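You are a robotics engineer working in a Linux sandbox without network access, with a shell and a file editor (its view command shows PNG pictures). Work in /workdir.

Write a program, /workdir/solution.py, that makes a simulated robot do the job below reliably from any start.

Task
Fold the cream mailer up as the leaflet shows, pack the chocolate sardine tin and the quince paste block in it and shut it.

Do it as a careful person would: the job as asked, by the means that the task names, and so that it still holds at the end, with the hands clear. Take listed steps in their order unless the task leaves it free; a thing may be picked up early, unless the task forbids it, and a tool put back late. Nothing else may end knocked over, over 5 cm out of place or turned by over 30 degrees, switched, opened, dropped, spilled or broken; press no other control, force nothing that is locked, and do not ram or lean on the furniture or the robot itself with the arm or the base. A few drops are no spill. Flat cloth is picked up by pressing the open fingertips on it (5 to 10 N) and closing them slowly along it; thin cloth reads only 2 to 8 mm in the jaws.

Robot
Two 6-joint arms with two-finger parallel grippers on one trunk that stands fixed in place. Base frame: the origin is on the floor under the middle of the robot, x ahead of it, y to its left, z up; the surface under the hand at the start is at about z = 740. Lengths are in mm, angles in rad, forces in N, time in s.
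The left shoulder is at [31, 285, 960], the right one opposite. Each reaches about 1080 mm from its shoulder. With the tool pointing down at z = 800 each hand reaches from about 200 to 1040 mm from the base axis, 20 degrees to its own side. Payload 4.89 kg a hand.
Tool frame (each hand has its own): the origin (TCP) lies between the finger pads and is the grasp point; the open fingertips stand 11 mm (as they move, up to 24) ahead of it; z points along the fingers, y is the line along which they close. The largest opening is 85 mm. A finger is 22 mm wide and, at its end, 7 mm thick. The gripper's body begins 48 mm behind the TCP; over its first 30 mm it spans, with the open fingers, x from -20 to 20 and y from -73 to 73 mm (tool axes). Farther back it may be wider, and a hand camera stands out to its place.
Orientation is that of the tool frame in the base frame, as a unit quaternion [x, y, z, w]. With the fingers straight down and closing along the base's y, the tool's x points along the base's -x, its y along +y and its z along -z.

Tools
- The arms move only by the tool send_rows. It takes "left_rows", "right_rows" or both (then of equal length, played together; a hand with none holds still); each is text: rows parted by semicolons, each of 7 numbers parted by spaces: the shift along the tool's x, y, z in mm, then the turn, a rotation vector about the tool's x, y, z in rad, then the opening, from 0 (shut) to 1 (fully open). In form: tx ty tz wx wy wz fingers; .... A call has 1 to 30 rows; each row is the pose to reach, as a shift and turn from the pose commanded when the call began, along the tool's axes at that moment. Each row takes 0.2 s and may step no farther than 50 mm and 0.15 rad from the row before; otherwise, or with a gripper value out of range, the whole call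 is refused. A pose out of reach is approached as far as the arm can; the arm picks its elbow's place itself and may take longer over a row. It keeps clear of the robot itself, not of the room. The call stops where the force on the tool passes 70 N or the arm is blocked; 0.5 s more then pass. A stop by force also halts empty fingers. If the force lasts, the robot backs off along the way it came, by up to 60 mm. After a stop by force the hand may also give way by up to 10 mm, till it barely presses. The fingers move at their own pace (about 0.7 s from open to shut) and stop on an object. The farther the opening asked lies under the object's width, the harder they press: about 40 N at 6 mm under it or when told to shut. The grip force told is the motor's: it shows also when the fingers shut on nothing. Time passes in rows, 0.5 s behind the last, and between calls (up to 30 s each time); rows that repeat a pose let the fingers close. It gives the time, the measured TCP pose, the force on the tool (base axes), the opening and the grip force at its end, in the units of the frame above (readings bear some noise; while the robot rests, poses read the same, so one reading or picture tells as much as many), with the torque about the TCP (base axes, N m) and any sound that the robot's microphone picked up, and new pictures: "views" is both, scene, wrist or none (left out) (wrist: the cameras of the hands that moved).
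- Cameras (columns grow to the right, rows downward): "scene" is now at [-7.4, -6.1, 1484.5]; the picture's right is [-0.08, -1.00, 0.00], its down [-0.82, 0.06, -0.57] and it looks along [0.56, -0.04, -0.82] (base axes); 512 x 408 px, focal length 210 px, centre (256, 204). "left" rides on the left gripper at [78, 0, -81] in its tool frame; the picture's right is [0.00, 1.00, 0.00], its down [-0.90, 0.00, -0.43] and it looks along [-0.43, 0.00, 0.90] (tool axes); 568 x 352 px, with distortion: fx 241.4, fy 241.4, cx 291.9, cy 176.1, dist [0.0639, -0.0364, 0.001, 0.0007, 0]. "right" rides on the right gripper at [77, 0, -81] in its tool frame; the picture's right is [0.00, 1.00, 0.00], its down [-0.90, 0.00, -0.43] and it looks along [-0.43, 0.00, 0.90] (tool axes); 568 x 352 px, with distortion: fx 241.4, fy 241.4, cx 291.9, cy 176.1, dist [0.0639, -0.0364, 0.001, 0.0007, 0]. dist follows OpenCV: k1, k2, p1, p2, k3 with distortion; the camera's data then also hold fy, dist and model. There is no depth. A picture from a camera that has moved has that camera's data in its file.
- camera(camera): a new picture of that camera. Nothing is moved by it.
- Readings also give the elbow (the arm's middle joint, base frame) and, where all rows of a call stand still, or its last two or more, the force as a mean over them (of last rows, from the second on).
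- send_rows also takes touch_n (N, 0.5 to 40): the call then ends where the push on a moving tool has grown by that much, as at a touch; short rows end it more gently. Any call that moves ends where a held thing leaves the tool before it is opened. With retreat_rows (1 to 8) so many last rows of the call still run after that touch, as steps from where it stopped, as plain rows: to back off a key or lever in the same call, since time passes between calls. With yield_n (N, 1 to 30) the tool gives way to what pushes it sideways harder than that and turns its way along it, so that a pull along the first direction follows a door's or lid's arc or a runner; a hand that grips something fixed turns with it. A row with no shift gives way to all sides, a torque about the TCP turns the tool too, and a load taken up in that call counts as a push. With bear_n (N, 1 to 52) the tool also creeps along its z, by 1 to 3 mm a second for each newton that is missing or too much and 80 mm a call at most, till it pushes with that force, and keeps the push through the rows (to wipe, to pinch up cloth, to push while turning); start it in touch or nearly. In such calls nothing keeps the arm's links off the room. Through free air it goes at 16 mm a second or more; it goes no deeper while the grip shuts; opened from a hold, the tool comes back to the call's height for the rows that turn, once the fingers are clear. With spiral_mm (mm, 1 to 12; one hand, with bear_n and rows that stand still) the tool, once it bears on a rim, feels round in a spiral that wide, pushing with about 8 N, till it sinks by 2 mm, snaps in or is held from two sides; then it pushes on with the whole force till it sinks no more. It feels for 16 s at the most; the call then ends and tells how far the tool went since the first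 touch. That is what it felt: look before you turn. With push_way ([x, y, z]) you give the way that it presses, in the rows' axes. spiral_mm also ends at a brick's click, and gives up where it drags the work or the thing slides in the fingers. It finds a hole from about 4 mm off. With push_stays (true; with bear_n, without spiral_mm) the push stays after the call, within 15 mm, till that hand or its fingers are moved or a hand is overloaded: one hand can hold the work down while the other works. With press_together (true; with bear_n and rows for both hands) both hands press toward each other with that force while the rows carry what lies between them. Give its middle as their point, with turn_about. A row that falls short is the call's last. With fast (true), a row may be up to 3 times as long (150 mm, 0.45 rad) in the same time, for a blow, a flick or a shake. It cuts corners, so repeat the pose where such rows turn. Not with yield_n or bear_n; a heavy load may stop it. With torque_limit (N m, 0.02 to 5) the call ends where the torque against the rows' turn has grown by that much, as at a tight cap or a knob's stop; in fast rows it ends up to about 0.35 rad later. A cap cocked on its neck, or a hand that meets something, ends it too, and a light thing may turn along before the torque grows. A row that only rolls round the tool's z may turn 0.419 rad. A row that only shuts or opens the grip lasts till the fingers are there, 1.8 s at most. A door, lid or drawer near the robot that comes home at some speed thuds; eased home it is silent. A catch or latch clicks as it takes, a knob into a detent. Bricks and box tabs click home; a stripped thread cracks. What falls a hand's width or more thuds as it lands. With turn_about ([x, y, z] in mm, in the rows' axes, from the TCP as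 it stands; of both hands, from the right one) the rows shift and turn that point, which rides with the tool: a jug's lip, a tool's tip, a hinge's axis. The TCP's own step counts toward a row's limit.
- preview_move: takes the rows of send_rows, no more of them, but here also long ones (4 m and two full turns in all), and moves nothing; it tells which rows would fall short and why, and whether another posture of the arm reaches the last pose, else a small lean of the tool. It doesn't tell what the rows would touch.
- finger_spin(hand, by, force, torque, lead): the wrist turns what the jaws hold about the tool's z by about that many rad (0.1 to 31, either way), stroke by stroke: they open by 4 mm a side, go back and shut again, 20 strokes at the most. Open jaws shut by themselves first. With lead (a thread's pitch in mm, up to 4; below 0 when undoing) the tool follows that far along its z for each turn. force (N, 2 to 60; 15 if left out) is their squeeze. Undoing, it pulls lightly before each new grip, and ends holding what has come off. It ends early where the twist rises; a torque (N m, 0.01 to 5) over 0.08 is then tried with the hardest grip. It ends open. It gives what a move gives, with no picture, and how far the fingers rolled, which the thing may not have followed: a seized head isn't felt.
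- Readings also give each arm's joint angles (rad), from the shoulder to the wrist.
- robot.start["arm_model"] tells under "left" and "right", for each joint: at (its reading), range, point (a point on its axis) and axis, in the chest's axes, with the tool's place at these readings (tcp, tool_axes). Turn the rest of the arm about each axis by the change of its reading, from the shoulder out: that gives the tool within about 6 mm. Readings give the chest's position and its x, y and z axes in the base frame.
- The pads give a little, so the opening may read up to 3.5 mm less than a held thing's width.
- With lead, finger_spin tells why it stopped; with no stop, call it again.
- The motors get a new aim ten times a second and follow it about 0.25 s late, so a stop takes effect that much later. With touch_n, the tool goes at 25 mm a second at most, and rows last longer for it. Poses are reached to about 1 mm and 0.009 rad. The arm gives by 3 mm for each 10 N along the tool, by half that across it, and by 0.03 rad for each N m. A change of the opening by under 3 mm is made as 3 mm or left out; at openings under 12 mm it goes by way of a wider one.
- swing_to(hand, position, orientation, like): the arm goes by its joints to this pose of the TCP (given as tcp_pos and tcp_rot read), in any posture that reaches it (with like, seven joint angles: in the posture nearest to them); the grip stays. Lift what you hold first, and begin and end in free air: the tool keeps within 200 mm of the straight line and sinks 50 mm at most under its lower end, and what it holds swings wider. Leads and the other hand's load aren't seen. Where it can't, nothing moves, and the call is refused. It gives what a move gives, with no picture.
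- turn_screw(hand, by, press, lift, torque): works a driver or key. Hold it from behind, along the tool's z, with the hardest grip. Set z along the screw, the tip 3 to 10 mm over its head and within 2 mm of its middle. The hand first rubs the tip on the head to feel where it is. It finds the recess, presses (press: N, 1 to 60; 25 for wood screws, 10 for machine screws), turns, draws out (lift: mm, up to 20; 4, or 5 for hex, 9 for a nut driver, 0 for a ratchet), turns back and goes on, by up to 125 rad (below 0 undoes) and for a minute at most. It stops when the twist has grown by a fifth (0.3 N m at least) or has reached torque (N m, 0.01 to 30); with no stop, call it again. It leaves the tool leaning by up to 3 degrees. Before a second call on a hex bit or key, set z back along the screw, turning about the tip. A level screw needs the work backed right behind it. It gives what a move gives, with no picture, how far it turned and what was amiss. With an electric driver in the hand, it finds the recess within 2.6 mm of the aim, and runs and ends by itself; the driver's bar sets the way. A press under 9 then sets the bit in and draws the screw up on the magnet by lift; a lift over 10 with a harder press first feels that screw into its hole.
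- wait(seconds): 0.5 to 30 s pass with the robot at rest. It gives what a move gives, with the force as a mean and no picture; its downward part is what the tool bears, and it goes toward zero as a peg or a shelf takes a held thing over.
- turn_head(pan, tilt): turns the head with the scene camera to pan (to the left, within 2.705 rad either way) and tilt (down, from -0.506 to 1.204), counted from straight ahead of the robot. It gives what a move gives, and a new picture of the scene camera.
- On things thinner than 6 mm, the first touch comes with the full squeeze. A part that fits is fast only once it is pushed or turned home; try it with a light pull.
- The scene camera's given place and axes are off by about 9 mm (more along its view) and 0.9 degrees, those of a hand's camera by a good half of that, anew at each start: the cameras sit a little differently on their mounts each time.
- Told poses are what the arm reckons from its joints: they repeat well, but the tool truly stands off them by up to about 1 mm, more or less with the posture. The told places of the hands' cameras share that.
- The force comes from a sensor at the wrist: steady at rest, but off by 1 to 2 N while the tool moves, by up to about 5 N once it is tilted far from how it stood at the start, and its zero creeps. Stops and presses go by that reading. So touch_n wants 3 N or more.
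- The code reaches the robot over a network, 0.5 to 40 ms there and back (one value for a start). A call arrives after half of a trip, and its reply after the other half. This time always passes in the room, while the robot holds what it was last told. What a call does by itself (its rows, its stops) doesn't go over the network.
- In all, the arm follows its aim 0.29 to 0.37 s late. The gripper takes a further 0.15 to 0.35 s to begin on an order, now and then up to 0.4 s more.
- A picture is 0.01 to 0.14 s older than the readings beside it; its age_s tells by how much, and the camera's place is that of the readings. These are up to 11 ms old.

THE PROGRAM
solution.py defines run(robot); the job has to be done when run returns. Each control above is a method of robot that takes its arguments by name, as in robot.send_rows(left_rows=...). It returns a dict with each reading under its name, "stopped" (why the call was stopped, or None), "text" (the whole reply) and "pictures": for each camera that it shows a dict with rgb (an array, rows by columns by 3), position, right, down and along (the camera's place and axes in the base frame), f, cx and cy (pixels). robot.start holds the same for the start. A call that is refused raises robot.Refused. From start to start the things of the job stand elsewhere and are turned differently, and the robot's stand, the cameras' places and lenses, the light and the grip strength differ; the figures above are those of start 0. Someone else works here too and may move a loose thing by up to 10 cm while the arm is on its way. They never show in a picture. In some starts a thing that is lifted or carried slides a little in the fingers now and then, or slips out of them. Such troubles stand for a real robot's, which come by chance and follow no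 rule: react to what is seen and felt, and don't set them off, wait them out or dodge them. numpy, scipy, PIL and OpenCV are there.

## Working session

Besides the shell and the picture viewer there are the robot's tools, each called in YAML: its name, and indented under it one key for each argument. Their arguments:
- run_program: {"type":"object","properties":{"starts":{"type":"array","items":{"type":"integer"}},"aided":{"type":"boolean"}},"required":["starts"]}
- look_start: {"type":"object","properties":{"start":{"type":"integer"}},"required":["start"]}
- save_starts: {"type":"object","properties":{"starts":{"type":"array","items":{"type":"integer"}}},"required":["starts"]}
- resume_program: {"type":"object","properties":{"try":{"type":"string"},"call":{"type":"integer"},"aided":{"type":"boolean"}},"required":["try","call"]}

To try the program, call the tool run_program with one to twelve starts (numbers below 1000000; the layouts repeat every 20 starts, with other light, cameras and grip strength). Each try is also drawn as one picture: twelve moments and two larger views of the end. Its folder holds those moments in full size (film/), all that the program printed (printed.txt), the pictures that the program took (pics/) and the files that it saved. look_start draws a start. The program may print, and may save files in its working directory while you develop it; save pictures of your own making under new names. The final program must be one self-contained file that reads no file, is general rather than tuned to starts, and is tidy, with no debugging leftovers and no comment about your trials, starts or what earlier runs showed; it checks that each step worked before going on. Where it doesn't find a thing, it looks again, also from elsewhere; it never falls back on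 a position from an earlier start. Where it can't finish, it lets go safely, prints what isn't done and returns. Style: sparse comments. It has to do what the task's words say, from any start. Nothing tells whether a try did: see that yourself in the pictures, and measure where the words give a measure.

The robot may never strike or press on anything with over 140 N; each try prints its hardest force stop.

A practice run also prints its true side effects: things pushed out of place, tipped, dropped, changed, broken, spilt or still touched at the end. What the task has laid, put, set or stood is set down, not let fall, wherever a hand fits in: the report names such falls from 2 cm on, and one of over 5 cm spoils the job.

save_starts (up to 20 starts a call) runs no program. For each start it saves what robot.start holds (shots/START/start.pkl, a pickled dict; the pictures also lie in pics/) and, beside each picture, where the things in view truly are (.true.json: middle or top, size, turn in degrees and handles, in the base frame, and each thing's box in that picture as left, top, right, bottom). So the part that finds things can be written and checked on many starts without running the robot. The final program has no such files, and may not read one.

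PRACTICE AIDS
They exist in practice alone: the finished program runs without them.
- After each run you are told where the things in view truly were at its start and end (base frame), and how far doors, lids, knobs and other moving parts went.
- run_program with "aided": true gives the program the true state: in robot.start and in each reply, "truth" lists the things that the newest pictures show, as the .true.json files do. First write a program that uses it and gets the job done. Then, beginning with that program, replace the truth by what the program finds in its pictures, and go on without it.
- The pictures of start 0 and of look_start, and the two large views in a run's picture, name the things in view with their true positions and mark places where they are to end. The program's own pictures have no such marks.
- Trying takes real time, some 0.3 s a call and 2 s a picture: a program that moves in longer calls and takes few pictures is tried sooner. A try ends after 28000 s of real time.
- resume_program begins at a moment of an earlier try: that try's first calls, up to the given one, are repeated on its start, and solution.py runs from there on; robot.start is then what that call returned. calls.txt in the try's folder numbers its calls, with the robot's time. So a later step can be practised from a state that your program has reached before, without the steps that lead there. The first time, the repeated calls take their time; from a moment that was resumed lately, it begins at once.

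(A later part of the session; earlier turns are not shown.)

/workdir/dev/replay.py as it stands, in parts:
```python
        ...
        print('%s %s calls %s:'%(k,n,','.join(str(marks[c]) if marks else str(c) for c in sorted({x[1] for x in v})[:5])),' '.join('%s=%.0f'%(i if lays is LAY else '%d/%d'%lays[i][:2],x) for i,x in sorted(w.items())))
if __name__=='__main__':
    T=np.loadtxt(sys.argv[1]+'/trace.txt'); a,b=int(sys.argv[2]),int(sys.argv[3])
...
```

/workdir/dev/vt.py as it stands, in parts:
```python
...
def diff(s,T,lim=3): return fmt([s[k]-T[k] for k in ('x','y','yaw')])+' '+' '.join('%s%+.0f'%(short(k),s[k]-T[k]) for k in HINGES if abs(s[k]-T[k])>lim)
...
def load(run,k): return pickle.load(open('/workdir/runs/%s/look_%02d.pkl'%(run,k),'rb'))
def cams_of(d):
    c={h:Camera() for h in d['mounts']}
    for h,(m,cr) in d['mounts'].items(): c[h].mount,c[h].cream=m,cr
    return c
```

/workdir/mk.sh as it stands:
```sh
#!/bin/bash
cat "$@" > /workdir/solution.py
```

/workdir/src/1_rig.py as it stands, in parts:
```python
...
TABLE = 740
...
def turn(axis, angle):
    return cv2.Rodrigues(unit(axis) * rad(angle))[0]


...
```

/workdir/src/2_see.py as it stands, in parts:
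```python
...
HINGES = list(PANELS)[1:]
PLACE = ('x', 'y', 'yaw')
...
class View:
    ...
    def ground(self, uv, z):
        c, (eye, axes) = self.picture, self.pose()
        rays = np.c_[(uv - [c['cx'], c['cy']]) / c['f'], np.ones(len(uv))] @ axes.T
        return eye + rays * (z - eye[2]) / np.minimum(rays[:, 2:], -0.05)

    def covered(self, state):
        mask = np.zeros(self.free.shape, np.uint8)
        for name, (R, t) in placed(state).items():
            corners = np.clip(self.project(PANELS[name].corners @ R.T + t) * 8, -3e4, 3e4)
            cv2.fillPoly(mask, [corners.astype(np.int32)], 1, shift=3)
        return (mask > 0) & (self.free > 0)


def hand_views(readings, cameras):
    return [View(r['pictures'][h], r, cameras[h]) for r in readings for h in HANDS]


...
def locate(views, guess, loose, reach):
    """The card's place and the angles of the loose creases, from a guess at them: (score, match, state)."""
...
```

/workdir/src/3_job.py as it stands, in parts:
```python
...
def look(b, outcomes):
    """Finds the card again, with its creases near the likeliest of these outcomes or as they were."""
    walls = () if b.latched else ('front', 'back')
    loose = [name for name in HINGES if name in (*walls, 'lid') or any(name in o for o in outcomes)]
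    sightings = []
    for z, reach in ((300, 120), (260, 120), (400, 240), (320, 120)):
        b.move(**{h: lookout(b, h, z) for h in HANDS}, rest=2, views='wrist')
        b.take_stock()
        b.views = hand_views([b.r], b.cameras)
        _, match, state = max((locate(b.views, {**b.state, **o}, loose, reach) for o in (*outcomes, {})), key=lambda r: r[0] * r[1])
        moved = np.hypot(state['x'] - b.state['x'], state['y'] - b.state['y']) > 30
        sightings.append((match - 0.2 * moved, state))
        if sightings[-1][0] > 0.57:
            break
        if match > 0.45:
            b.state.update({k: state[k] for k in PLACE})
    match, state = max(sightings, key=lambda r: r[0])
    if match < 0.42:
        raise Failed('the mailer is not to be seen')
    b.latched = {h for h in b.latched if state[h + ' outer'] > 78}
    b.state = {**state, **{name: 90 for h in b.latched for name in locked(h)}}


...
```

```bash
cd /workdir && sed -n 361,720p src/3_job.py; cat dev/hook.py; cat dev/vt.py; cat /tmp/v.py
```

```text
    tip, R = on_front(90)
    b.move(right=b.at(tip, R))
    for s in (1, -1):
        pivot = np.array([0, 93 * s, 1.5])
        path = [b.at(pivot + turn(X, -a * s) @ (tip - pivot) + (1 + a / 4.5) * Z, turn(X, -a * s) @ R) for a in range(0, 41, 5)]
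        b.move(right=path, rest=4)
        b.move(right=path[::-1] + [b.at(tip, R)])
    b.move(right=b.at(*on_front(wall, 5)), step=3)


def raise_lid(b):
    """Bends the lid forward, so that its weight no longer pulls the back wall out."""
    def pose(a, shift=0):
        k = ramp(a, 15, 100)
        R = hand(42 - 20 * k, 55 - 8 * k, 165)
        return b.at(Crease([61, 125, 70], X, Z).behind(a, 66, R) + shift, R)

    break_sides(b, 91)
    b.move(left=[aside(b, 'left'), pose(12, [20, 90, 45]), pose(12, [10, 30, 0]), pose(12)])
    b.move(left=[pose(a) for a in np.linspace(25, 105, 8)], rest=3)
    b.wait(3)
    b.move(left=[pose(a) for a in np.linspace(105, 30, 5)])
    b.move(left=[pose(35, [0, 90, 45]), aside(b, 'left')])
    leave_front(b)


def standing(b, h):
    return b.state[h + ' outer'] > 80 and b.state[h + ' top'] + b.state[h + ' inner'] > 160


def roll_over(b, h):
    """Raises the side flap, rolls it over the ears with one finger and squeezes its tabs into their slots."""
    s = SIDE[h]

    def go(*poses, **options):
        b.move(**{h: list(poses)}, **options)

    def pose(y, z, lean, w=0, finger=1):
        R = hand(0, lean * s)
        return b.at([0, y * s, z] + finger * s * w / 2 * R[:, 1], R, w / 85)

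    def arc(z, r, a, behind):
        return [93, z] + turn(Z, a)[:2, :2] @ [r, -behind]

    def astride(gap, z, lean, play=-1.7):
        w = (gap + 44 * np.sin(rad(lean))) / np.cos(rad(lean))
        return gripping(pose(94.5 - gap, z, -lean, w), max(w + play, 0) / 85)

    if b.state[h + ' top'] + b.state[h + ' inner'] < 45:
        go(pose(255, 100, 30), pose(250, 14, 34), pose(235, 13, 36), pose(222, 13, 40))
        lift = [pose(*arc(1.5, 124, a, 7), 40) for a in (11, 16, 24, 33, 42, 51, 60)]
        go(*lift, *(pose(*arc(1.5, 122 - 27 * k, 60 + 32 * k, 8), 40 - 6 * k, 62 * k) for k in np.linspace(0, 1, 7)[1:]), rest=2)
        # Pushed slowly and from close by, the first of the two creases takes all of the bend.
        go(*(pose(*arc(70.5, 25 + 30 * ramp(k, 0.4, 1), 90 + 90 * k, 8 - 6.5 * ramp(k, 0.2, 0.8)), 34 - 19 * k, 62) for k in np.linspace(0.15, 1, 16)))
    else:
        path = [pose(*arc(1.5, 54, a, 1.5), 45, 62, -1) for a in np.linspace(np.clip(b.state[h + ' outer'] - 12, 25, 78), 90, 8)]
        go(drawn_back(path[0], 90), *path)
        go(pose(94.5, 68, 55, 35, -1), pose(87.5, 80, 55, 12), rest=2)
        go(pose(87.5, 74, 55, 12), pose(86.5, 58.5, 55, 12), step=3, rest=20)
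        go(pose(87, 80, 55, 12), pose(94.5, 65, 45, 62, -1), pose(94.5, 55, 15, 62, -1), step=12)
    go(pose(38, 62, 13, 59), pose(40, 52, 10, 56), pose(42, 42, 6, 53), pose(46, 33, 2, 49), step=6)
    go(astride(44, 26, 5), astride(39, 20, 12))
    for gap, z in ((34, 17.5), (30, 17), (26, 17), (22, 17), (18.5, 16.5), (15, 15.5), (12, 14.5)):
        go(astride(gap, z, 12))
    for lean, z, rest in ((12, 14, 3), (15, 12.5, 1), (18, 10.5, 1), (21, 8.5, 1)):
        go(gripping(astride(9.5, z, lean), 0), rest=rest)
        if b.clicked:
            break
    go(astride(9.5, z + 3, lean, 14), rest=2)
    go(astride(9.5, 95, lean, 14))


def press_home(b, h):
    y, R = 86 * SIDE[h], hand(0, 0)
    b.move(**{h: b.at([0, y, 105], R)}, rest=2)
    press(b, h, (0, y, 72), R, 25, 20 * Z)
    b.move(**{h: b.at([0, y, 115], R)})


def side_wall(b, h):
    # The front wall is held a little short of upright, so that the rolled top passes inside it.
    if h == 'right':
        b.move(right=aside(b, h))
        press_left_wall(b)
    elif b.attempt and b.state['left outer'] < 30:
        break_sides(b, 87.5)
    else:
        take_front(b, 87.5, left=aside(b, h))
    if standing(b, h):
        press_home(b, h)
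    if not b.clicked:
        roll_over(b, h)
    if b.clicked or standing(b, h):
        press_home(b, h)
        b.latched.add(h)
        b.state.update(dict.fromkeys(locked(h), 90))
        b.clicked = False
    if h == 'left':
        leave_front(b)
    else:
        release(b, 'left')


# ---------------------------------------------------------------- packing

def in_box(b, item):
    """The item's corners in the card frame, if it is seen in the box."""
    places = [p for view in b.views if (p := item.find(view, TABLE + LAYER[item][1])) is not None]
    bodies = [b.on_card(item.body(p)) for p in places]
    return next((body for body in bodies if (abs(body.mean(0)[:2]) < [60, 90]).all()), None)


def packed(b, item):
    body = in_box(b, item)
    if body is None:
        return False
    b.pile = body.mean(0)
    return body[:, 0].min() > LAYER[item][3] and abs(body[:, 1]).max() < 80


def seek(b, item):
    for x, y in ((0, -340), (0, -60), (50, -560), (220, -340)):
        with contextlib.suppress(Failed):
            b.move(right=b.at([x, y, 290], hand(0, 0), 1), rest=2, views='wrist')
            place = item.find(b.view('right'), TABLE + 6)
            if place is not None:
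                return place
    raise Failed('the %s is not to be seen' % item.name)


def grasp(b, item):
    def pose(height, g=(item.width + 20) / 85):
        R = hand(0, 0, (place[3] - 100) % 180 + 100)
        return np.r_[place[:2], TABLE + height] - tip_ahead(item.width / 85) * R[:, 2], R, g

    place = seek(b, item)
    boxed = (abs(b.on_card(place[:3])[:2]) < [75, 110]).all()
    for height in (170, *[100 if boxed else 58] * 4):
        b.move(right=pose(height), rest=2, views='wrist')
        before, place = place, item.find(b.view('right'), place[2])
        if place is None:
            raise Failed('the %s is no longer there' % item.name)
        if height < 170 and np.linalg.norm(place[:2] - before[:2]) < 6:
            break
    foot = place[2] - TABLE
    height = foot + 8 if boxed else 11 + 0.55 * np.clip(foot, 0, 8)
    if b.move(right=pose(height), step=5, touch=10):
        raise Failed('something is in the way of the fingers')
    b.move(right=pose(height, (item.width - 6) / 85), rest=2)
    if abs(b.r['right_opening'] - item.width) > 3.5:
        raise Failed('the %s is not in the fingers' % item.name)
    b.carried = item
    return boxed


def set_down(b, most):
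    p, R, g = b.aim['right']
    b.move(right=(p - most * Z, R, g), step=3, touch=4)
    b.move(right=gripping(b.aim['right'], (b.carried.width + 8) / 85))
    b.carried = None


def pack(b, item):
    x, foot, camera, _ = LAYER[item]
    boxed = grasp(b, item)
    spot, R = np.array([x, np.clip(b.pile[1], -15, 15) if item is TIN else 0, 0]), hand(0, 0, camera)

    def over(point):
        return gripping(b.at(point, R, item.width / 85), b.aim['right'][2])

    p, held, g = b.aim['right']
    up = [(p + (95 - b.tip('right')[2]) * Z, held, g)] if boxed else [(p + 32 * Z, held, g), over([-15, -185, 48]), over([-15, -175, 95])]
    b.move(right=up, step=30)
    b.move(right=over(spot + 95 * Z), step=30, rest=2, views='both')
    place = item.find(b.view('right'), TABLE + 87)
    if place is not None:
        slid = (b.on_card(place[:3]) - spot) @ R[:, 0]
        spot = spot - np.clip(slid, -30, 30) * R[:, 0]
    b.move(right=[over(spot + 95 * Z), over(spot + (foot + 22) * Z)])
    set_down(b, 22)
    p, R, g = b.aim['right']
    b.move(right=(p + 130 * Z, R, g))


# Where an item goes: x and the height of its foot, the camera's bearing, and the least x that leaves the tuck room.
LAYER = {QUINCE: (4, 3, 180, -52), TIN: (-5, 24, 270, -46)}


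# ---------------------------------------------------------------- the lid

LID, LID_LENGTH = Crease([59, 0, 70.5], -X, Z), 114.5
WING = [(-14, 28, 45, 10), (25, 15, 45, 20), (90, 2, 38, 20), (160, -12, 34, 5)]


def lid_open(b):
    return 180 - b.state['back'] - b.state['lid']


def on_tuck(h, lid, tuck, down=0):
    s = SIDE[h]
    tip = LID.point + 30 * s * Y + (LID_LENGTH - down) * LID.along(lid) + 29 * LID.along(lid - tuck)
    return tip, turn(Y, lid - tuck - 90) @ hand(0, 25 * s, 180 - 90 * s)


def take_tuck(b, h, **other):
    pinch(b, h, *on_tuck(h, lid_open(b), b.state['tuck']), 0.6, **other)
    b.move(**{h: b.at(*on_tuck(h, lid_open(b), b.state['tuck'], 4))}, step=3)


def wing(b, h):
    s, lid, holder = SIDE[h], lid_open(b), HANDS[h == 'left']
    crease = Crease(LID.point + 82.5 * s * Y + 62 * LID.along(lid), s * Y, LID.along(lid - 90))

    def pose(a, shift=0):
        lean_x, lean_y, camera = keyed(WING, a)
        R = turn(Y, lid - 102) @ hand(lean_x, lean_y * s, 180 - camera * s)
        return b.at(crease.behind(a, 42, R) + shift, R)

    take_tuck(b, holder, **{h: aside(b, h)})
    b.move(**{h: [pose(-14, [15, 70 * s, 45]), pose(-14, [12, 25 * s, 5]), pose(-14)]})
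    b.move(**{h: [pose(-6), pose(3), pose(12)]})
    overfold(b, h, pose)
    unpinch(b, holder, *on_tuck(holder, lid, 0), 0.55)


def tuck(b):
    take_tuck(b, 'right')
    press_left_wall(b)
    keys = [(lid_open(b), b.state['tuck']), (120, 25), (140, 50), (145, 80), (145, 115)]
    b.move(right=[b.at(*on_tuck('right', *k)) for pair in zip(keys, keys[1:]) for k in np.linspace(*pair, 5)[1:]], rest=2)
    b.wait(3)
    b.move(right=[b.at(*on_tuck('right', *k)) for k in np.linspace(keys[-1], (95, 62), 8)[1:]])
    unpinch(b, 'right', *on_tuck('right', 100, 60), 0.55)
    release(b, 'left')


def lower_lid(b):
    def pose(a, r=90):
        R = hand(12 - 12 * ramp(a, 90, 40), -22, 200)
        return b.at(Crease(LID.point - 20 * Y, X, Z).behind(180 - a, r, R), R)

    b.move(right=[b.at([40, -90, 270], hand(0, -22, 220)), pose(122, 160), pose(128)])
    b.move(right=[pose(a) for a in np.linspace(120, 26, 14)], rest=2)
    b.wait(3)
    b.move(right=[pose(a) for a in np.linspace(36, 80, 5)] + [pose(80, 170)])


def lift_lid(b):
    """Takes a lid that hangs too low for its tuck to go in up again."""
    def pose(a, shift=0):
        crease = Crease(LID.point - 62 * Y + LID_LENGTH * LID.along(a), LID.along(a), LID.along(a - 90))
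        under = crease.along(b.state['tuck'] + 90)
        return b.at(crease.point + 38 * crease.along(b.state['tuck']) + abs(under) @ [13, 0, 29] * under + shift, hand(0, -45, 270))

    low = lid_open(b) - 5
    b.move(right=[pose(low, [0, -70, 60]), pose(low, -45 * Y), pose(low)])
    b.move(right=[pose(a) for a in np.linspace(low, 115, 14)], rest=10)
    b.move(right=[pose(a) for a in np.linspace(115, 55, 8)] + [pose(55, [0, -70, 20])])


def cupping(b, lid, lean, w):
    """The rear fingertip on the lid at this angle, the other w ahead of it."""
    R = turn(Y, lean) @ hand(0, -14, 270)
    rear = LID.point - 15 * Y + 82 * LID.along(lid) + 1.5 * LID.along(lid + 90) + 2.7 * LID.along(90 + lean)
    return b.at(rear - R[:, 1] * np.sign(R[0, 1]) * w / 2, R, w / 85)


def tuck_in(b):
    """One finger lowers the lid while the other bends the tuck in behind the front wall."""
    pose = partial(cupping, b)
    b.move(right=[drawn_back(pose(85, 38, 60), 30), pose(85, 38, 60)])
    b.move(right=[pose(a, min(38, a - 31), 60) for a in np.linspace(75, 50, 5)])
    b.move(right=[pose(50 - 5 * k, 19 - 31 * k, 60 - 21 * k) for k in np.linspace(0.15, 1, 6)])
    for w in (32, 28, 24):
        b.move(right=pose(45, -12, w), rest=3)
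        if not b.move(right=[pose(a, a - 57, w) for a in (41, 37, 34, 31, 28, 25, 22)], touch=12):
            b.move(right=[pose(22 - 8 * k, -35 + 47 * k, w + (40 - w) * ramp(k, 0, 0.4)) for k in np.linspace(0.1, 1, 7)], rest=1)
            return
    raise Failed('the tuck does not go in')


def shut(b):
    press_left_wall(b)
    if 30 < lid_open(b) < 48:
        lift_lid(b)
    else:
        if lid_open(b) > 72:
            lower_lid(b)
        if lid_open(b) > 30:
            tuck_in(b)
        else:
            b.move(right=[drawn_back(cupping(b, 30, 12, 40), 50), cupping(b, 30, 12, 40)])
        b.move(right=[cupping(b, a, 12, 40) for a in (10, 6, 3, 1, 0, -1, -2, -3, -4)], rest=2)
        b.wait(5)
        b.move(right=[cupping(b, a, 12, 40) for a in (0, 5, 10, 15)] + [aside(b, 'right')])
    release(b, 'left')


# ---------------------------------------------------------------- the job

def steps(b):
    """What is to be done, how, how to tell that it is done, and the crease angles that a go at it may leave."""
    def at_least(least, *names):
        return lambda: all(b.state[name] >= least for name in names)

    yield 'lay the card at the edge of the table', lambda: square_up(b), lambda: squared(b), []
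    yield 'fold the front wall', lambda: front_wall(b), at_least(66, 'front'), [{'front': 81}]
    yield 'fold the back wall', lambda: back_wall(b), at_least(70, 'back'), [
        {'back': 86, 'lid': -38, 'left back ear': -40, 'right back ear': -40}, {'back': 25, 'lid': 15}]
    for h in HANDS[::-1]:
        pair = h + ' back ear', h + ' front ear'
        yield 'fold the %s ears in' % h, partial(ears, b, h), at_least(75, *pair), [dict.fromkeys(pair, 90), {pair[0]: 90}, {pair[1]: 90}]
    yield 'set the walls upright', lambda: raise_lid(b), lambda: b.state['back'] >= 83 and b.state['lid'] > -28, [
        {'front': 90, 'back': 90, 'lid': -14, 'left outer': 11, 'right outer': 11}]
    for h in HANDS:
        flap = h + ' outer', h + ' top', h + ' inner'
        yield 'roll the %s wall over' % h, partial(side_wall, b, h), lambda h=h: h in b.latched, [
            dict(zip(flap, angles)) for angles in ((90, 90, 90), (48, 48, 65), (45, 3, 3))]
    for item in (QUINCE, TIN):
        yield 'pack the ' + item.name, partial(pack, b, item), partial(packed, b, item), []
    for h in HANDS[::-1]:
        yield 'fold the %s wing' % h, partial(wing, b, h), at_least(80, h + ' wing'), [{h + ' wing': 93}]
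    yield 'fold the tuck', lambda: tuck(b), at_least(48, 'tuck'), [{'tuck': 60}]
    yield 'shut the lid', lambda: shut(b), at_least(88, 'lid'), [{'lid': 90, 'tuck': 88}, {'lid': 45, 'tuck': 56}, {'lid': 10, 'tuck': 56}]


def carry_out(b, act, done, outcomes):
    for b.attempt in range(5):
        if done():
            return
        try:
            act()
        except Failed:
            let_go(b)
        look(b, outcomes)
    if not done():
        raise Failed('it did not work in five goes')


def run(robot):
    b = Rig(robot)
    left = list(steps(b))
    try:
        survey(b)
        while left:
            carry_out(b, *left[0][1:])
            left.pop(0)
    except Failed as failure:
        let_go(b)
        print('Not done: %s. (%s)' % ('; '.join(step[0] for step in left), failure))


# ---- development only
import pickle, time, sys
RESUME = globals().get('RESUME')
NAMES = {'front': 'front wall', 'back': 'back wall', 'lid': 'lid', 'tuck': 'tuck flap'}
for _h in HANDS:
    NAMES.update({_h + ' front ear': _h + ' front ear', _h + ' back ear': _h + ' back ear', _h + ' wing': _h + ' lid wing', _h + ' outer': _h + ' outer wall', _h + ' top': _h + ' wall top', _h + ' inner': _h + ' inner wall'})
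PIVOT = {'front wall': (-59, 0), 'back wall': (59, 0), 'left outer wall': (0, 93), 'right outer wall': (0, -93)}
DEV = dict(n=0, T={}, fresh=set(), k=0, t0=time.time(), notes=open('notes.txt', 'w'), matches=[])


def fmt(v, k=1):
    return '[' + ' '.join('%.*f' % (k, x) for x in v) + ']'


def short(k):
    return ''.join(w[0] for w in k.split()) if ' ' in k and 'wing' not in k else k.replace('left ', 'l').replace('right ', 'r')


def truth():
    T = DEV['T']
    if 'cream mailer' not in T:
        return None
    m = T['cream mailer']
    a, p = [(0, 0)], [m['centre'][:2]]
    for n, q in PIVOT.items():
        if 'cream mailer ' + n in DEV['fresh']:
            a.append(q); p.append(T['cream mailer ' + n]['pivot'][:2])
    a, p = np.array(a, float) @ [1, 1j], np.array(p) @ [1, 1j]
    w = ((p - p.mean()) * np.conj(a - a.mean())).sum() + 8000 * np.exp(1j * rad(m['yaw'] + 90))
    o = p.mean() - w / abs(w) * a.mean()
    return {**{k: T.get('cream mailer ' + v, {}).get('now', 0) for k, v in NAMES.items()}, 'x': o.real, 'y': o.imag, 'yaw': np.degrees(np.angle(w))}


def note(r):
    DEV['fresh'] = {t['name'] for t in r.get('truth') or []}
    DEV['T'].update({t['name']: t for t in r.get('truth') or []})


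_call, _look, _locate, _survey, _let_go, _calibrate, _run, _steps, _find = Rig.call, look, locate, survey, let_go, calibrate, run, steps, Item.find


def call(b, control, **k):
    _call(b, control, **k)
    DEV['n'] += 1
    note(b.r)
    f, T = sys._getframe(1), truth()
    while f.f_code.co_name in ('move', 'wait', 'go'):
        f = f.f_back
    line = '#%d %.0fs %s:%d ' % (DEV['n'], b.r['time'], f.f_code.co_name, f.f_lineno)
    line += ' '.join('%s%s w%.0f F%s' % (h[0].upper(), fmt(b.tip(h) + (tip_ahead(float(k[h + '_rows'].split()[-1])) - tip_ahead(b.aim[h][2])) * (b.measured(h, 0)[1][:, 2] @ b.frame()[1])), b.r[h + '_opening'], fmt(b.force(h), 0)) for h in HANDS if h + '_rows' in k)
    if T:
        line += ' M%s t%.0f ' % (fmt([T[q] - b.state[q] for q in PLACE]), DEV['T']['cream mailer']['tilt']) + ' '.join('%s=%.0f' % (short(q), T[q]) for q in HINGES if abs(T[q] - b.state[q]) > 4)
        line += ' f%.1f b%.1f' % (T['front'], T['back']) * (f.f_code.co_name == 'roll_over')
    line += ''.join(' | ' + l[:90] for l in b.r['text'].split('\n') if 'heard' in l or 'stopped' in l or 'reach' in l)
    print(line, file=DEV['notes'], flush=True)


def report(b, tag):
    DEV['k'] += 1
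    T = truth()
    pickle.dump(dict(tag=tag, n=DEV['n'], r=dict(b.r), T=dict(DEV['T']), truth=T, rig={k: v for k, v in vars(b).items() if k not in ('robot', 'r', 'views', 'carried')},
                     mounts={h: (c.mount, c.cream) for h, c in b.cameras.items()}, outcomes=DEV.get('outcomes'), before=DEV.get('before')) | {'rig': {k: v for k, v in vars(b).items() if k not in ('robot', 'r', 'views', 'carried', 'cameras')}}, open('look_%02d.pkl' % DEV['k'], 'wb'))
    keys = [k for k in HINGES if abs(b.state[k] - (DEV.get('before') or b.state)[k]) > 4]
    line = 'L%d #%d %.0fs %s m%s ' % (DEV['k'], DEV['n'], b.r['time'], tag, fmt(DEV['matches'][-4:], 2)) + ' '.join('%s=%.0f' % (short(k), b.state[k]) for k in keys)
    if T:
        line += ' err' + fmt([b.state[k] - T[k] for k in PLACE]) + ' '.join('%s%+.0f' % (short(k), b.state[k] - T[k]) for k in HINGES if abs(b.state[k] - T[k]) > 5)
    print(line, file=DEV['notes'], flush=True)
    if len(DEV['matches']) != 1 or DEV['matches'][0] < 0.6 or tag == DEV.get('tag') or DEV['k'] == 1 or T and max(abs(b.state[k] - T[k]) / (2.5 if k in PLACE else 8) for k in b.state) > 1:
        print(line)
    DEV['tag'] = tag
    DEV['matches'] = []


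def look(b, outcomes):
    DEV['outcomes'], DEV['before'] = outcomes, dict(b.state)
    try:
        _look(b, outcomes)
    finally:
        report(b, DEV.get('step', ''))


def locate(views, guess, loose, reach):
    r = _locate(views, guess, loose, reach)
    if DEV.get('views') is not views:
        DEV['views'], DEV['best'] = views, -1e9
        DEV['matches'].append(0)
    if r[0] * r[1] > DEV['best']:
        DEV['best'], DEV['matches'][-1] = r[0] * r[1], r[1]
    return r


def calibrate(*a):
    DEV['matches'].append(_calibrate(*a))
    return DEV['matches'][-1]


def let_go(b):
    print('#%d failed: %s' % (DEV['n'], str(sys.exc_info()[1])[:110]))
    _let_go(b)


def survey(b):
    note(b.r)
    if RESUME:
        d = pickle.load(open(RESUME[0], 'rb'))
        vars(b).update(d['rig'])
        for h, (mount, cream) in d['mounts'].items():
            b.cameras[h].mount, b.cameras[h].cream = mount, cream
        b.views, DEV['n'] = hand_views([d['r']], b.cameras), d['n']
        return
    _survey(b)
    report(b, 'survey %s edge %.0f/%.1f' % (fmt([b.state[k] for k in PLACE], 0), b.edge[0][0], b.edge[1]))


def steps(b):
    def named(what, act):
        DEV['step'] = '-'.join(w for w in what.split()[:4] if w != 'the')
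        act()
    all_steps = [(what, partial(named, what, act), done, outcomes) for what, act, done, outcomes in _steps(b)]
    return all_steps[RESUME[1]:RESUME[2]] if RESUME else all_steps[:globals().get('UNTIL')]


def find(item, view, z):
    p = _find(item, view, z)
    t = DEV['T'].get(item.name)
    print('  find', item.name[:6], None if p is None else fmt(p), fmt(t['centre']) + ' %.0f' % t['yaw'] if t else '', file=DEV['notes'], flush=True)
    return p


def run(robot):
    _run(robot)
    print('real %.0f' % (time.time() - DEV['t0']))


Rig.call, Item.find = call, find
import sys, glob, pickle, time, numpy as np, cv2
from PIL import Image
for f in sorted(glob.glob('/workdir/src/*.py')): exec(compile(open(f).read(),f,'exec'))
def fmt(v, k=1): return '[' + ' '.join('%.*f' % (k, x) for x in v) + ']'
NAMES={'front':'front wall','back':'back wall','lid':'lid','tuck':'tuck flap'}
for h in HANDS: NAMES.update({h+' front ear':h+' front ear',h+' back ear':h+' back ear',h+' wing':h+' lid wing',h+' outer':h+' outer wall',h+' top':h+' wall top',h+' inner':h+' inner wall'})
def looks(run): return [pickle.load(open(f,'rb')) for f in sorted(glob.glob('/workdir/runs/%s/look_*.pkl'%run))]
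def truth(d):
    s={k:d['T'].get('cream mailer '+v,{}).get('now',0) for k,v in NAMES.items()}; s.update(x=d['o'][0],y=d['o'][1],yaw=d['yaw']); return s
def draw(v,state,k=2):
    im=cv2.resize(np.clip(v.rgb*(0.5+0.5*v.free[...,None]),0,255).astype(np.uint8),None,fx=k,fy=k,interpolation=cv2.INTER_CUBIC); o=Outline(v,state)
    for p,r in zip(o.uv,o.contrast(1).max(1)): cv2.circle(im,tuple(np.round((p+.5)*k-.5).astype(int).tolist()),1,(0,0,255) if r>.04 else (255,0,0),-1)
    return im
def sheet(ims,n,f='/tmp/m.png'):
    ims=list(ims)
    while len(ims)%n: ims.append(ims[0]*0)
    Image.fromarray(np.vstack([np.hstack(ims[i:i+n]) for i in range(0,len(ims),n)])).save(f)
def calibrated(run):
    L=looks(run); cams={h:Camera() for h in HANDS}; calibrate([d['r'] for d in L[1:4]],cams,truth(L[3]))
    return L,cams
def views(d,mount): return [View(p,d['r'],mount[h]) for h,p in d['r']['pictures'].items() if h in HANDS]
def short(k): return ''.join(w[0] for w in k.split()) if ' ' in k else k
def diff(s,T,lim=3): return fmt([s[k]-T[k] for k in ('x','y','yaw')])+' '+' '.join('%s%+.0f'%(short(k),s[k]-T[k]) for k in HINGES if abs(s[k]-T[k])>lim)
import json
def load(run,k): return pickle.load(open('/workdir/runs/%s/look_%02d.pkl'%(run,k),'rb'))
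def cams_of(d):
    c={h:Camera() for h in d['mounts']}
    for h,(m,cr) in d['mounts'].items(): c[h].mount,c[h].cream=m,cr
    return c
exec(open('/workdir/dev/vt.py').read())
d=load('060_start208',3); cams=cams_of(d); V=hand_views([d['r']],cams); T=d['truth']; S=d['rig']['state']
print(diff(S,T), cams['left'].cream, cams['right'].cream)
for a in range(36,105,6): print(a, '%.1f'%score(V,{**T,'front':a}), end='; ')
ims=[draw(v,T,1) for v in V]+[cv2.cvtColor((v.card*255).astype(np.uint8),cv2.COLOR_GRAY2RGB) for v in V]
sheet(ims,2)
```

```bash
cd /workdir && nproc && ls runs | tail -40 && ls runs/*/look_*.pkl | wc -l && ls dev && cat nt.sh
```

```text
2
035_start4
036_start4
037_start4
038_start4
039_start4
040_start4
041_start4
042_start4
043_start4
044_start11
044_start12
045_start11
045_start13
046_start13
047_start13
048_start13
048_start6
051_start107
051_start112
051_start115
051_start26
052_start107
053_start107
054_start107
055_start107
056_start107
057_start107
058_start200
058_start201
058_start202
058_start203
058_start204
058_start205
059_start204
060_start208
060_start209
060_start210
060_start211
060_start214
060_start216
357
chain.py
dry.py
e1.py
e10.py
e11.py
e12.py
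e13.py
e2.py
e3.py
e4.py
e5.py
e6.py
e7.py
e8.py
e9.py
fine.py
g1.py
g10.py
g11.py
g12.py
g13.py
g2.py
g3.py
g4.py
g5.py
g6.py
g7.py
g8.py
g9.py
geo.py
hook.py
job.py
job_043.py
job_old27.py
lib.py
once.py
ortho.py
pl.py
replay.py
res.py
s1.py
see.py
ti.py
vt.py
#!/bin/bash
# nt.sh run first last : compact notes
awk -v a=$2 -v b=$3 '{n=substr($1,2)+0; if(n>=a&&n<=b)print}' runs/$1/notes.txt | sed -E 's/\.[0-9]([] ])/\1/g; s/ t0//' | sed -E "${4:-s/zzz//}"
```

```bash
cd /workdir && python3 - <<'E'
import re
s=open('src/2_see.py').read()
s=s.replace('''    def covered(self, state):
''','''    def discount_floor(self, point, yaw):
        """Beyond the table's edge the card's colour proves nothing."""
        pixels = np.indices(self.card.shape).reshape(2, -1).T[:, ::-1]
        beyond = ((self.ground(pixels, TABLE) - point) @ turn(Z, yaw)[:, 0] < 4).reshape(self.card.shape)
        self.card[beyond] = np.minimum(self.card[beyond], 0.45)

    def covered(self, state):
''')
open('src/2_see.py','w').write(s)
s=open('src/3_job.py').read()
s=s.replace('''        b.views = hand_views([b.r], b.cameras)
        _, match''','''        b.views = hand_views([b.r], b.cameras)
        for view in b.views:
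            view.discount_floor(*b.edge)
        _, match''')
open('src/3_job.py','w').write(s)
E
cat > dev/reg.py <<'E'
# offline regression of look(): python3 dev/reg.py 'glob' [first last]
exec(open('/workdir/dev/vt.py').read())
import os
cv2.setNumThreads(1)
class B: pass
def one(f):
    d=pickle.load(open(f,'rb'))
    if not d.get('before') or not d['truth']: return None
    b=B(); vars(b).update(d['rig']); b.cameras=cams_of(d); b.state=dict(d['before']); b.r=d['r']
    b.move=lambda **k:None; b.take_stock=lambda:None; b.at=lambda *a:None
    got=[]
    _loc=locate
    t=time.time()
    walls=() if b.latched else ('front','back'); outcomes=d['outcomes']
    loose=[n for n in HINGES if n in (*walls,'lid') or any(n in o for o in outcomes)]
    V=hand_views([b.r],b.cameras)
    for v in V: v.discount_floor(*b.edge)
    sc,m,st=max((locate(V,{**b.state,**o},loose,120) for o in (*outcomes,{})),key=lambda r:r[0]*r[1])
    T=d['truth']; old=d['rig']['state']
    e=lambda s: max([abs(s[k]-T[k]) for k in loose])
    return '%s %s m%.2f worst %.0f (was %.0f) %s  %.0fs'%(f[5:].replace('/look_',':')[:-4],d['tag'][:18],m,e(st),e(old),diff(st,{**st,**{k:T[k] for k in (*loose,*PLACE)}},5),time.time()-t)
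if __name__=='__main__':
    from multiprocessing import Pool
    fs=sorted(sum((glob.glob(g) for g in sys.argv[1:]),[]))
    with Pool(2) as p:
        for l in p.imap(one,fs):
            if l: print(l,flush=True)
E
export OMP_NUM_THREADS=1; time python3 dev/reg.py 'runs/060_start208/look_*' 'runs/06*_start2[01][0469]/look_0[23].pkl'
```

```text
060_start208:02 lay-card-at m0.75 worst 1 (was 0) [0.0 0.2 0.1]   1s
060_start208:03 fold-front-wall m0.75 worst 1 (was 33) [0.4 0.2 0.3]   2s
060_start208:04 fold-front-wall m0.74 worst 1 (was 34) [-0.1 0.2 0.1]   2s
060_start208:05 fold-front-wall m0.74 worst 1 (was 33) [0.2 -0.0 0.4]   2s
060_start208:06 fold-front-wall m0.74 worst 1 (was 33) [-0.1 0.1 0.2]   2s
060_start208:07 fold-front-wall m0.75 worst 1 (was 34) [0.2 0.0 0.4]   2s
060_start209:02 lay-card-at m0.77 worst 1 (was 1) [-0.5 0.9 -0.2]   1s
060_start209:03 lay-card-at m0.77 worst 1 (was 1) [-0.4 0.7 -0.0]   1s
060_start210:02 lay-card-at m0.75 worst 1 (was 1) [0.5 -0.2 0.0]   1s
060_start210:03 fold-front-wall m0.74 worst 1 (was 1) [0.7 -0.0 0.2]   2s
060_start214:02 lay-card-at m0.75 worst 1 (was 1) [-0.3 -0.2 0.1]   1s
060_start214:03 fold-front-wall m0.77 worst 1 (was 1) [0.2 -0.4 0.2]   2s
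060_start216:02 lay-card-at m0.75 worst 1 (was 1) [-0.6 0.3 0.1]   1s
060_start216:03 fold-front-wall m0.74 worst 1 (was 1) [-0.9 0.2 0.1]   2s
real	0m12.028s
user	0m21.180s
sys	0m0.270s
```

```bash
cd /workdir && export OMP_NUM_THREADS=1; time python3 dev/reg.py 'runs/058*/look_*' 'runs/060*/look_*' > /tmp/reg.txt; wc -l /tmp/reg.txt; awk '{for(i=1;i<=NF;i++) if($i=="worst" && $(i+1)>7) print}' /tmp/reg.txt
```

```text
175 /tmp/reg.txt
058_start200:15 shut-lid m0.66 worst 9 (was 9) [0.4 -0.2 0.1] tuck-9  2s
058_start201:08 roll-left-wall m0.72 worst 10 (was 5) [-1.3 -1.0 -0.0] lt-10 li+9  5s
058_start202:15 shut-lid m0.64 worst 9 (was 9) [-0.4 -0.3 -0.3] tuck-9  3s
058_start203:09 roll-left-wall m0.73 worst 14 (was 14) [0.4 -0.7 0.3] lt+14 li-13  7s
058_start205:15 shut-lid m0.63 worst 9 (was 9) [-1.0 1.3 0.0] tuck-9  3s
060_start209:16 shut-lid m0.65 worst 17 (was 17) [-0.6 0.6 -0.1] tuck-17  3s
060_start211:15 shut-lid m0.63 worst 14 (was 14) [-0.8 -0.2 0.2] tuck-14  3s
060_start214:15 shut-lid m0.67 worst 9 (was 9) [0.1 -0.5 0.1] tuck-9  4s
060_start216:15 shut-lid m0.65 worst 16 (was 48) [-0.8 0.0 0.6] tuck-16  3s
real	4m34.415s
user	8m49.153s
sys	0m2.267s
```

```bash
cd /workdir && ./mk.sh src/*.py dev/hook.py && python3 -c "import ast;ast.parse(open('solution.py').read())"
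```

```text
(no output)
```

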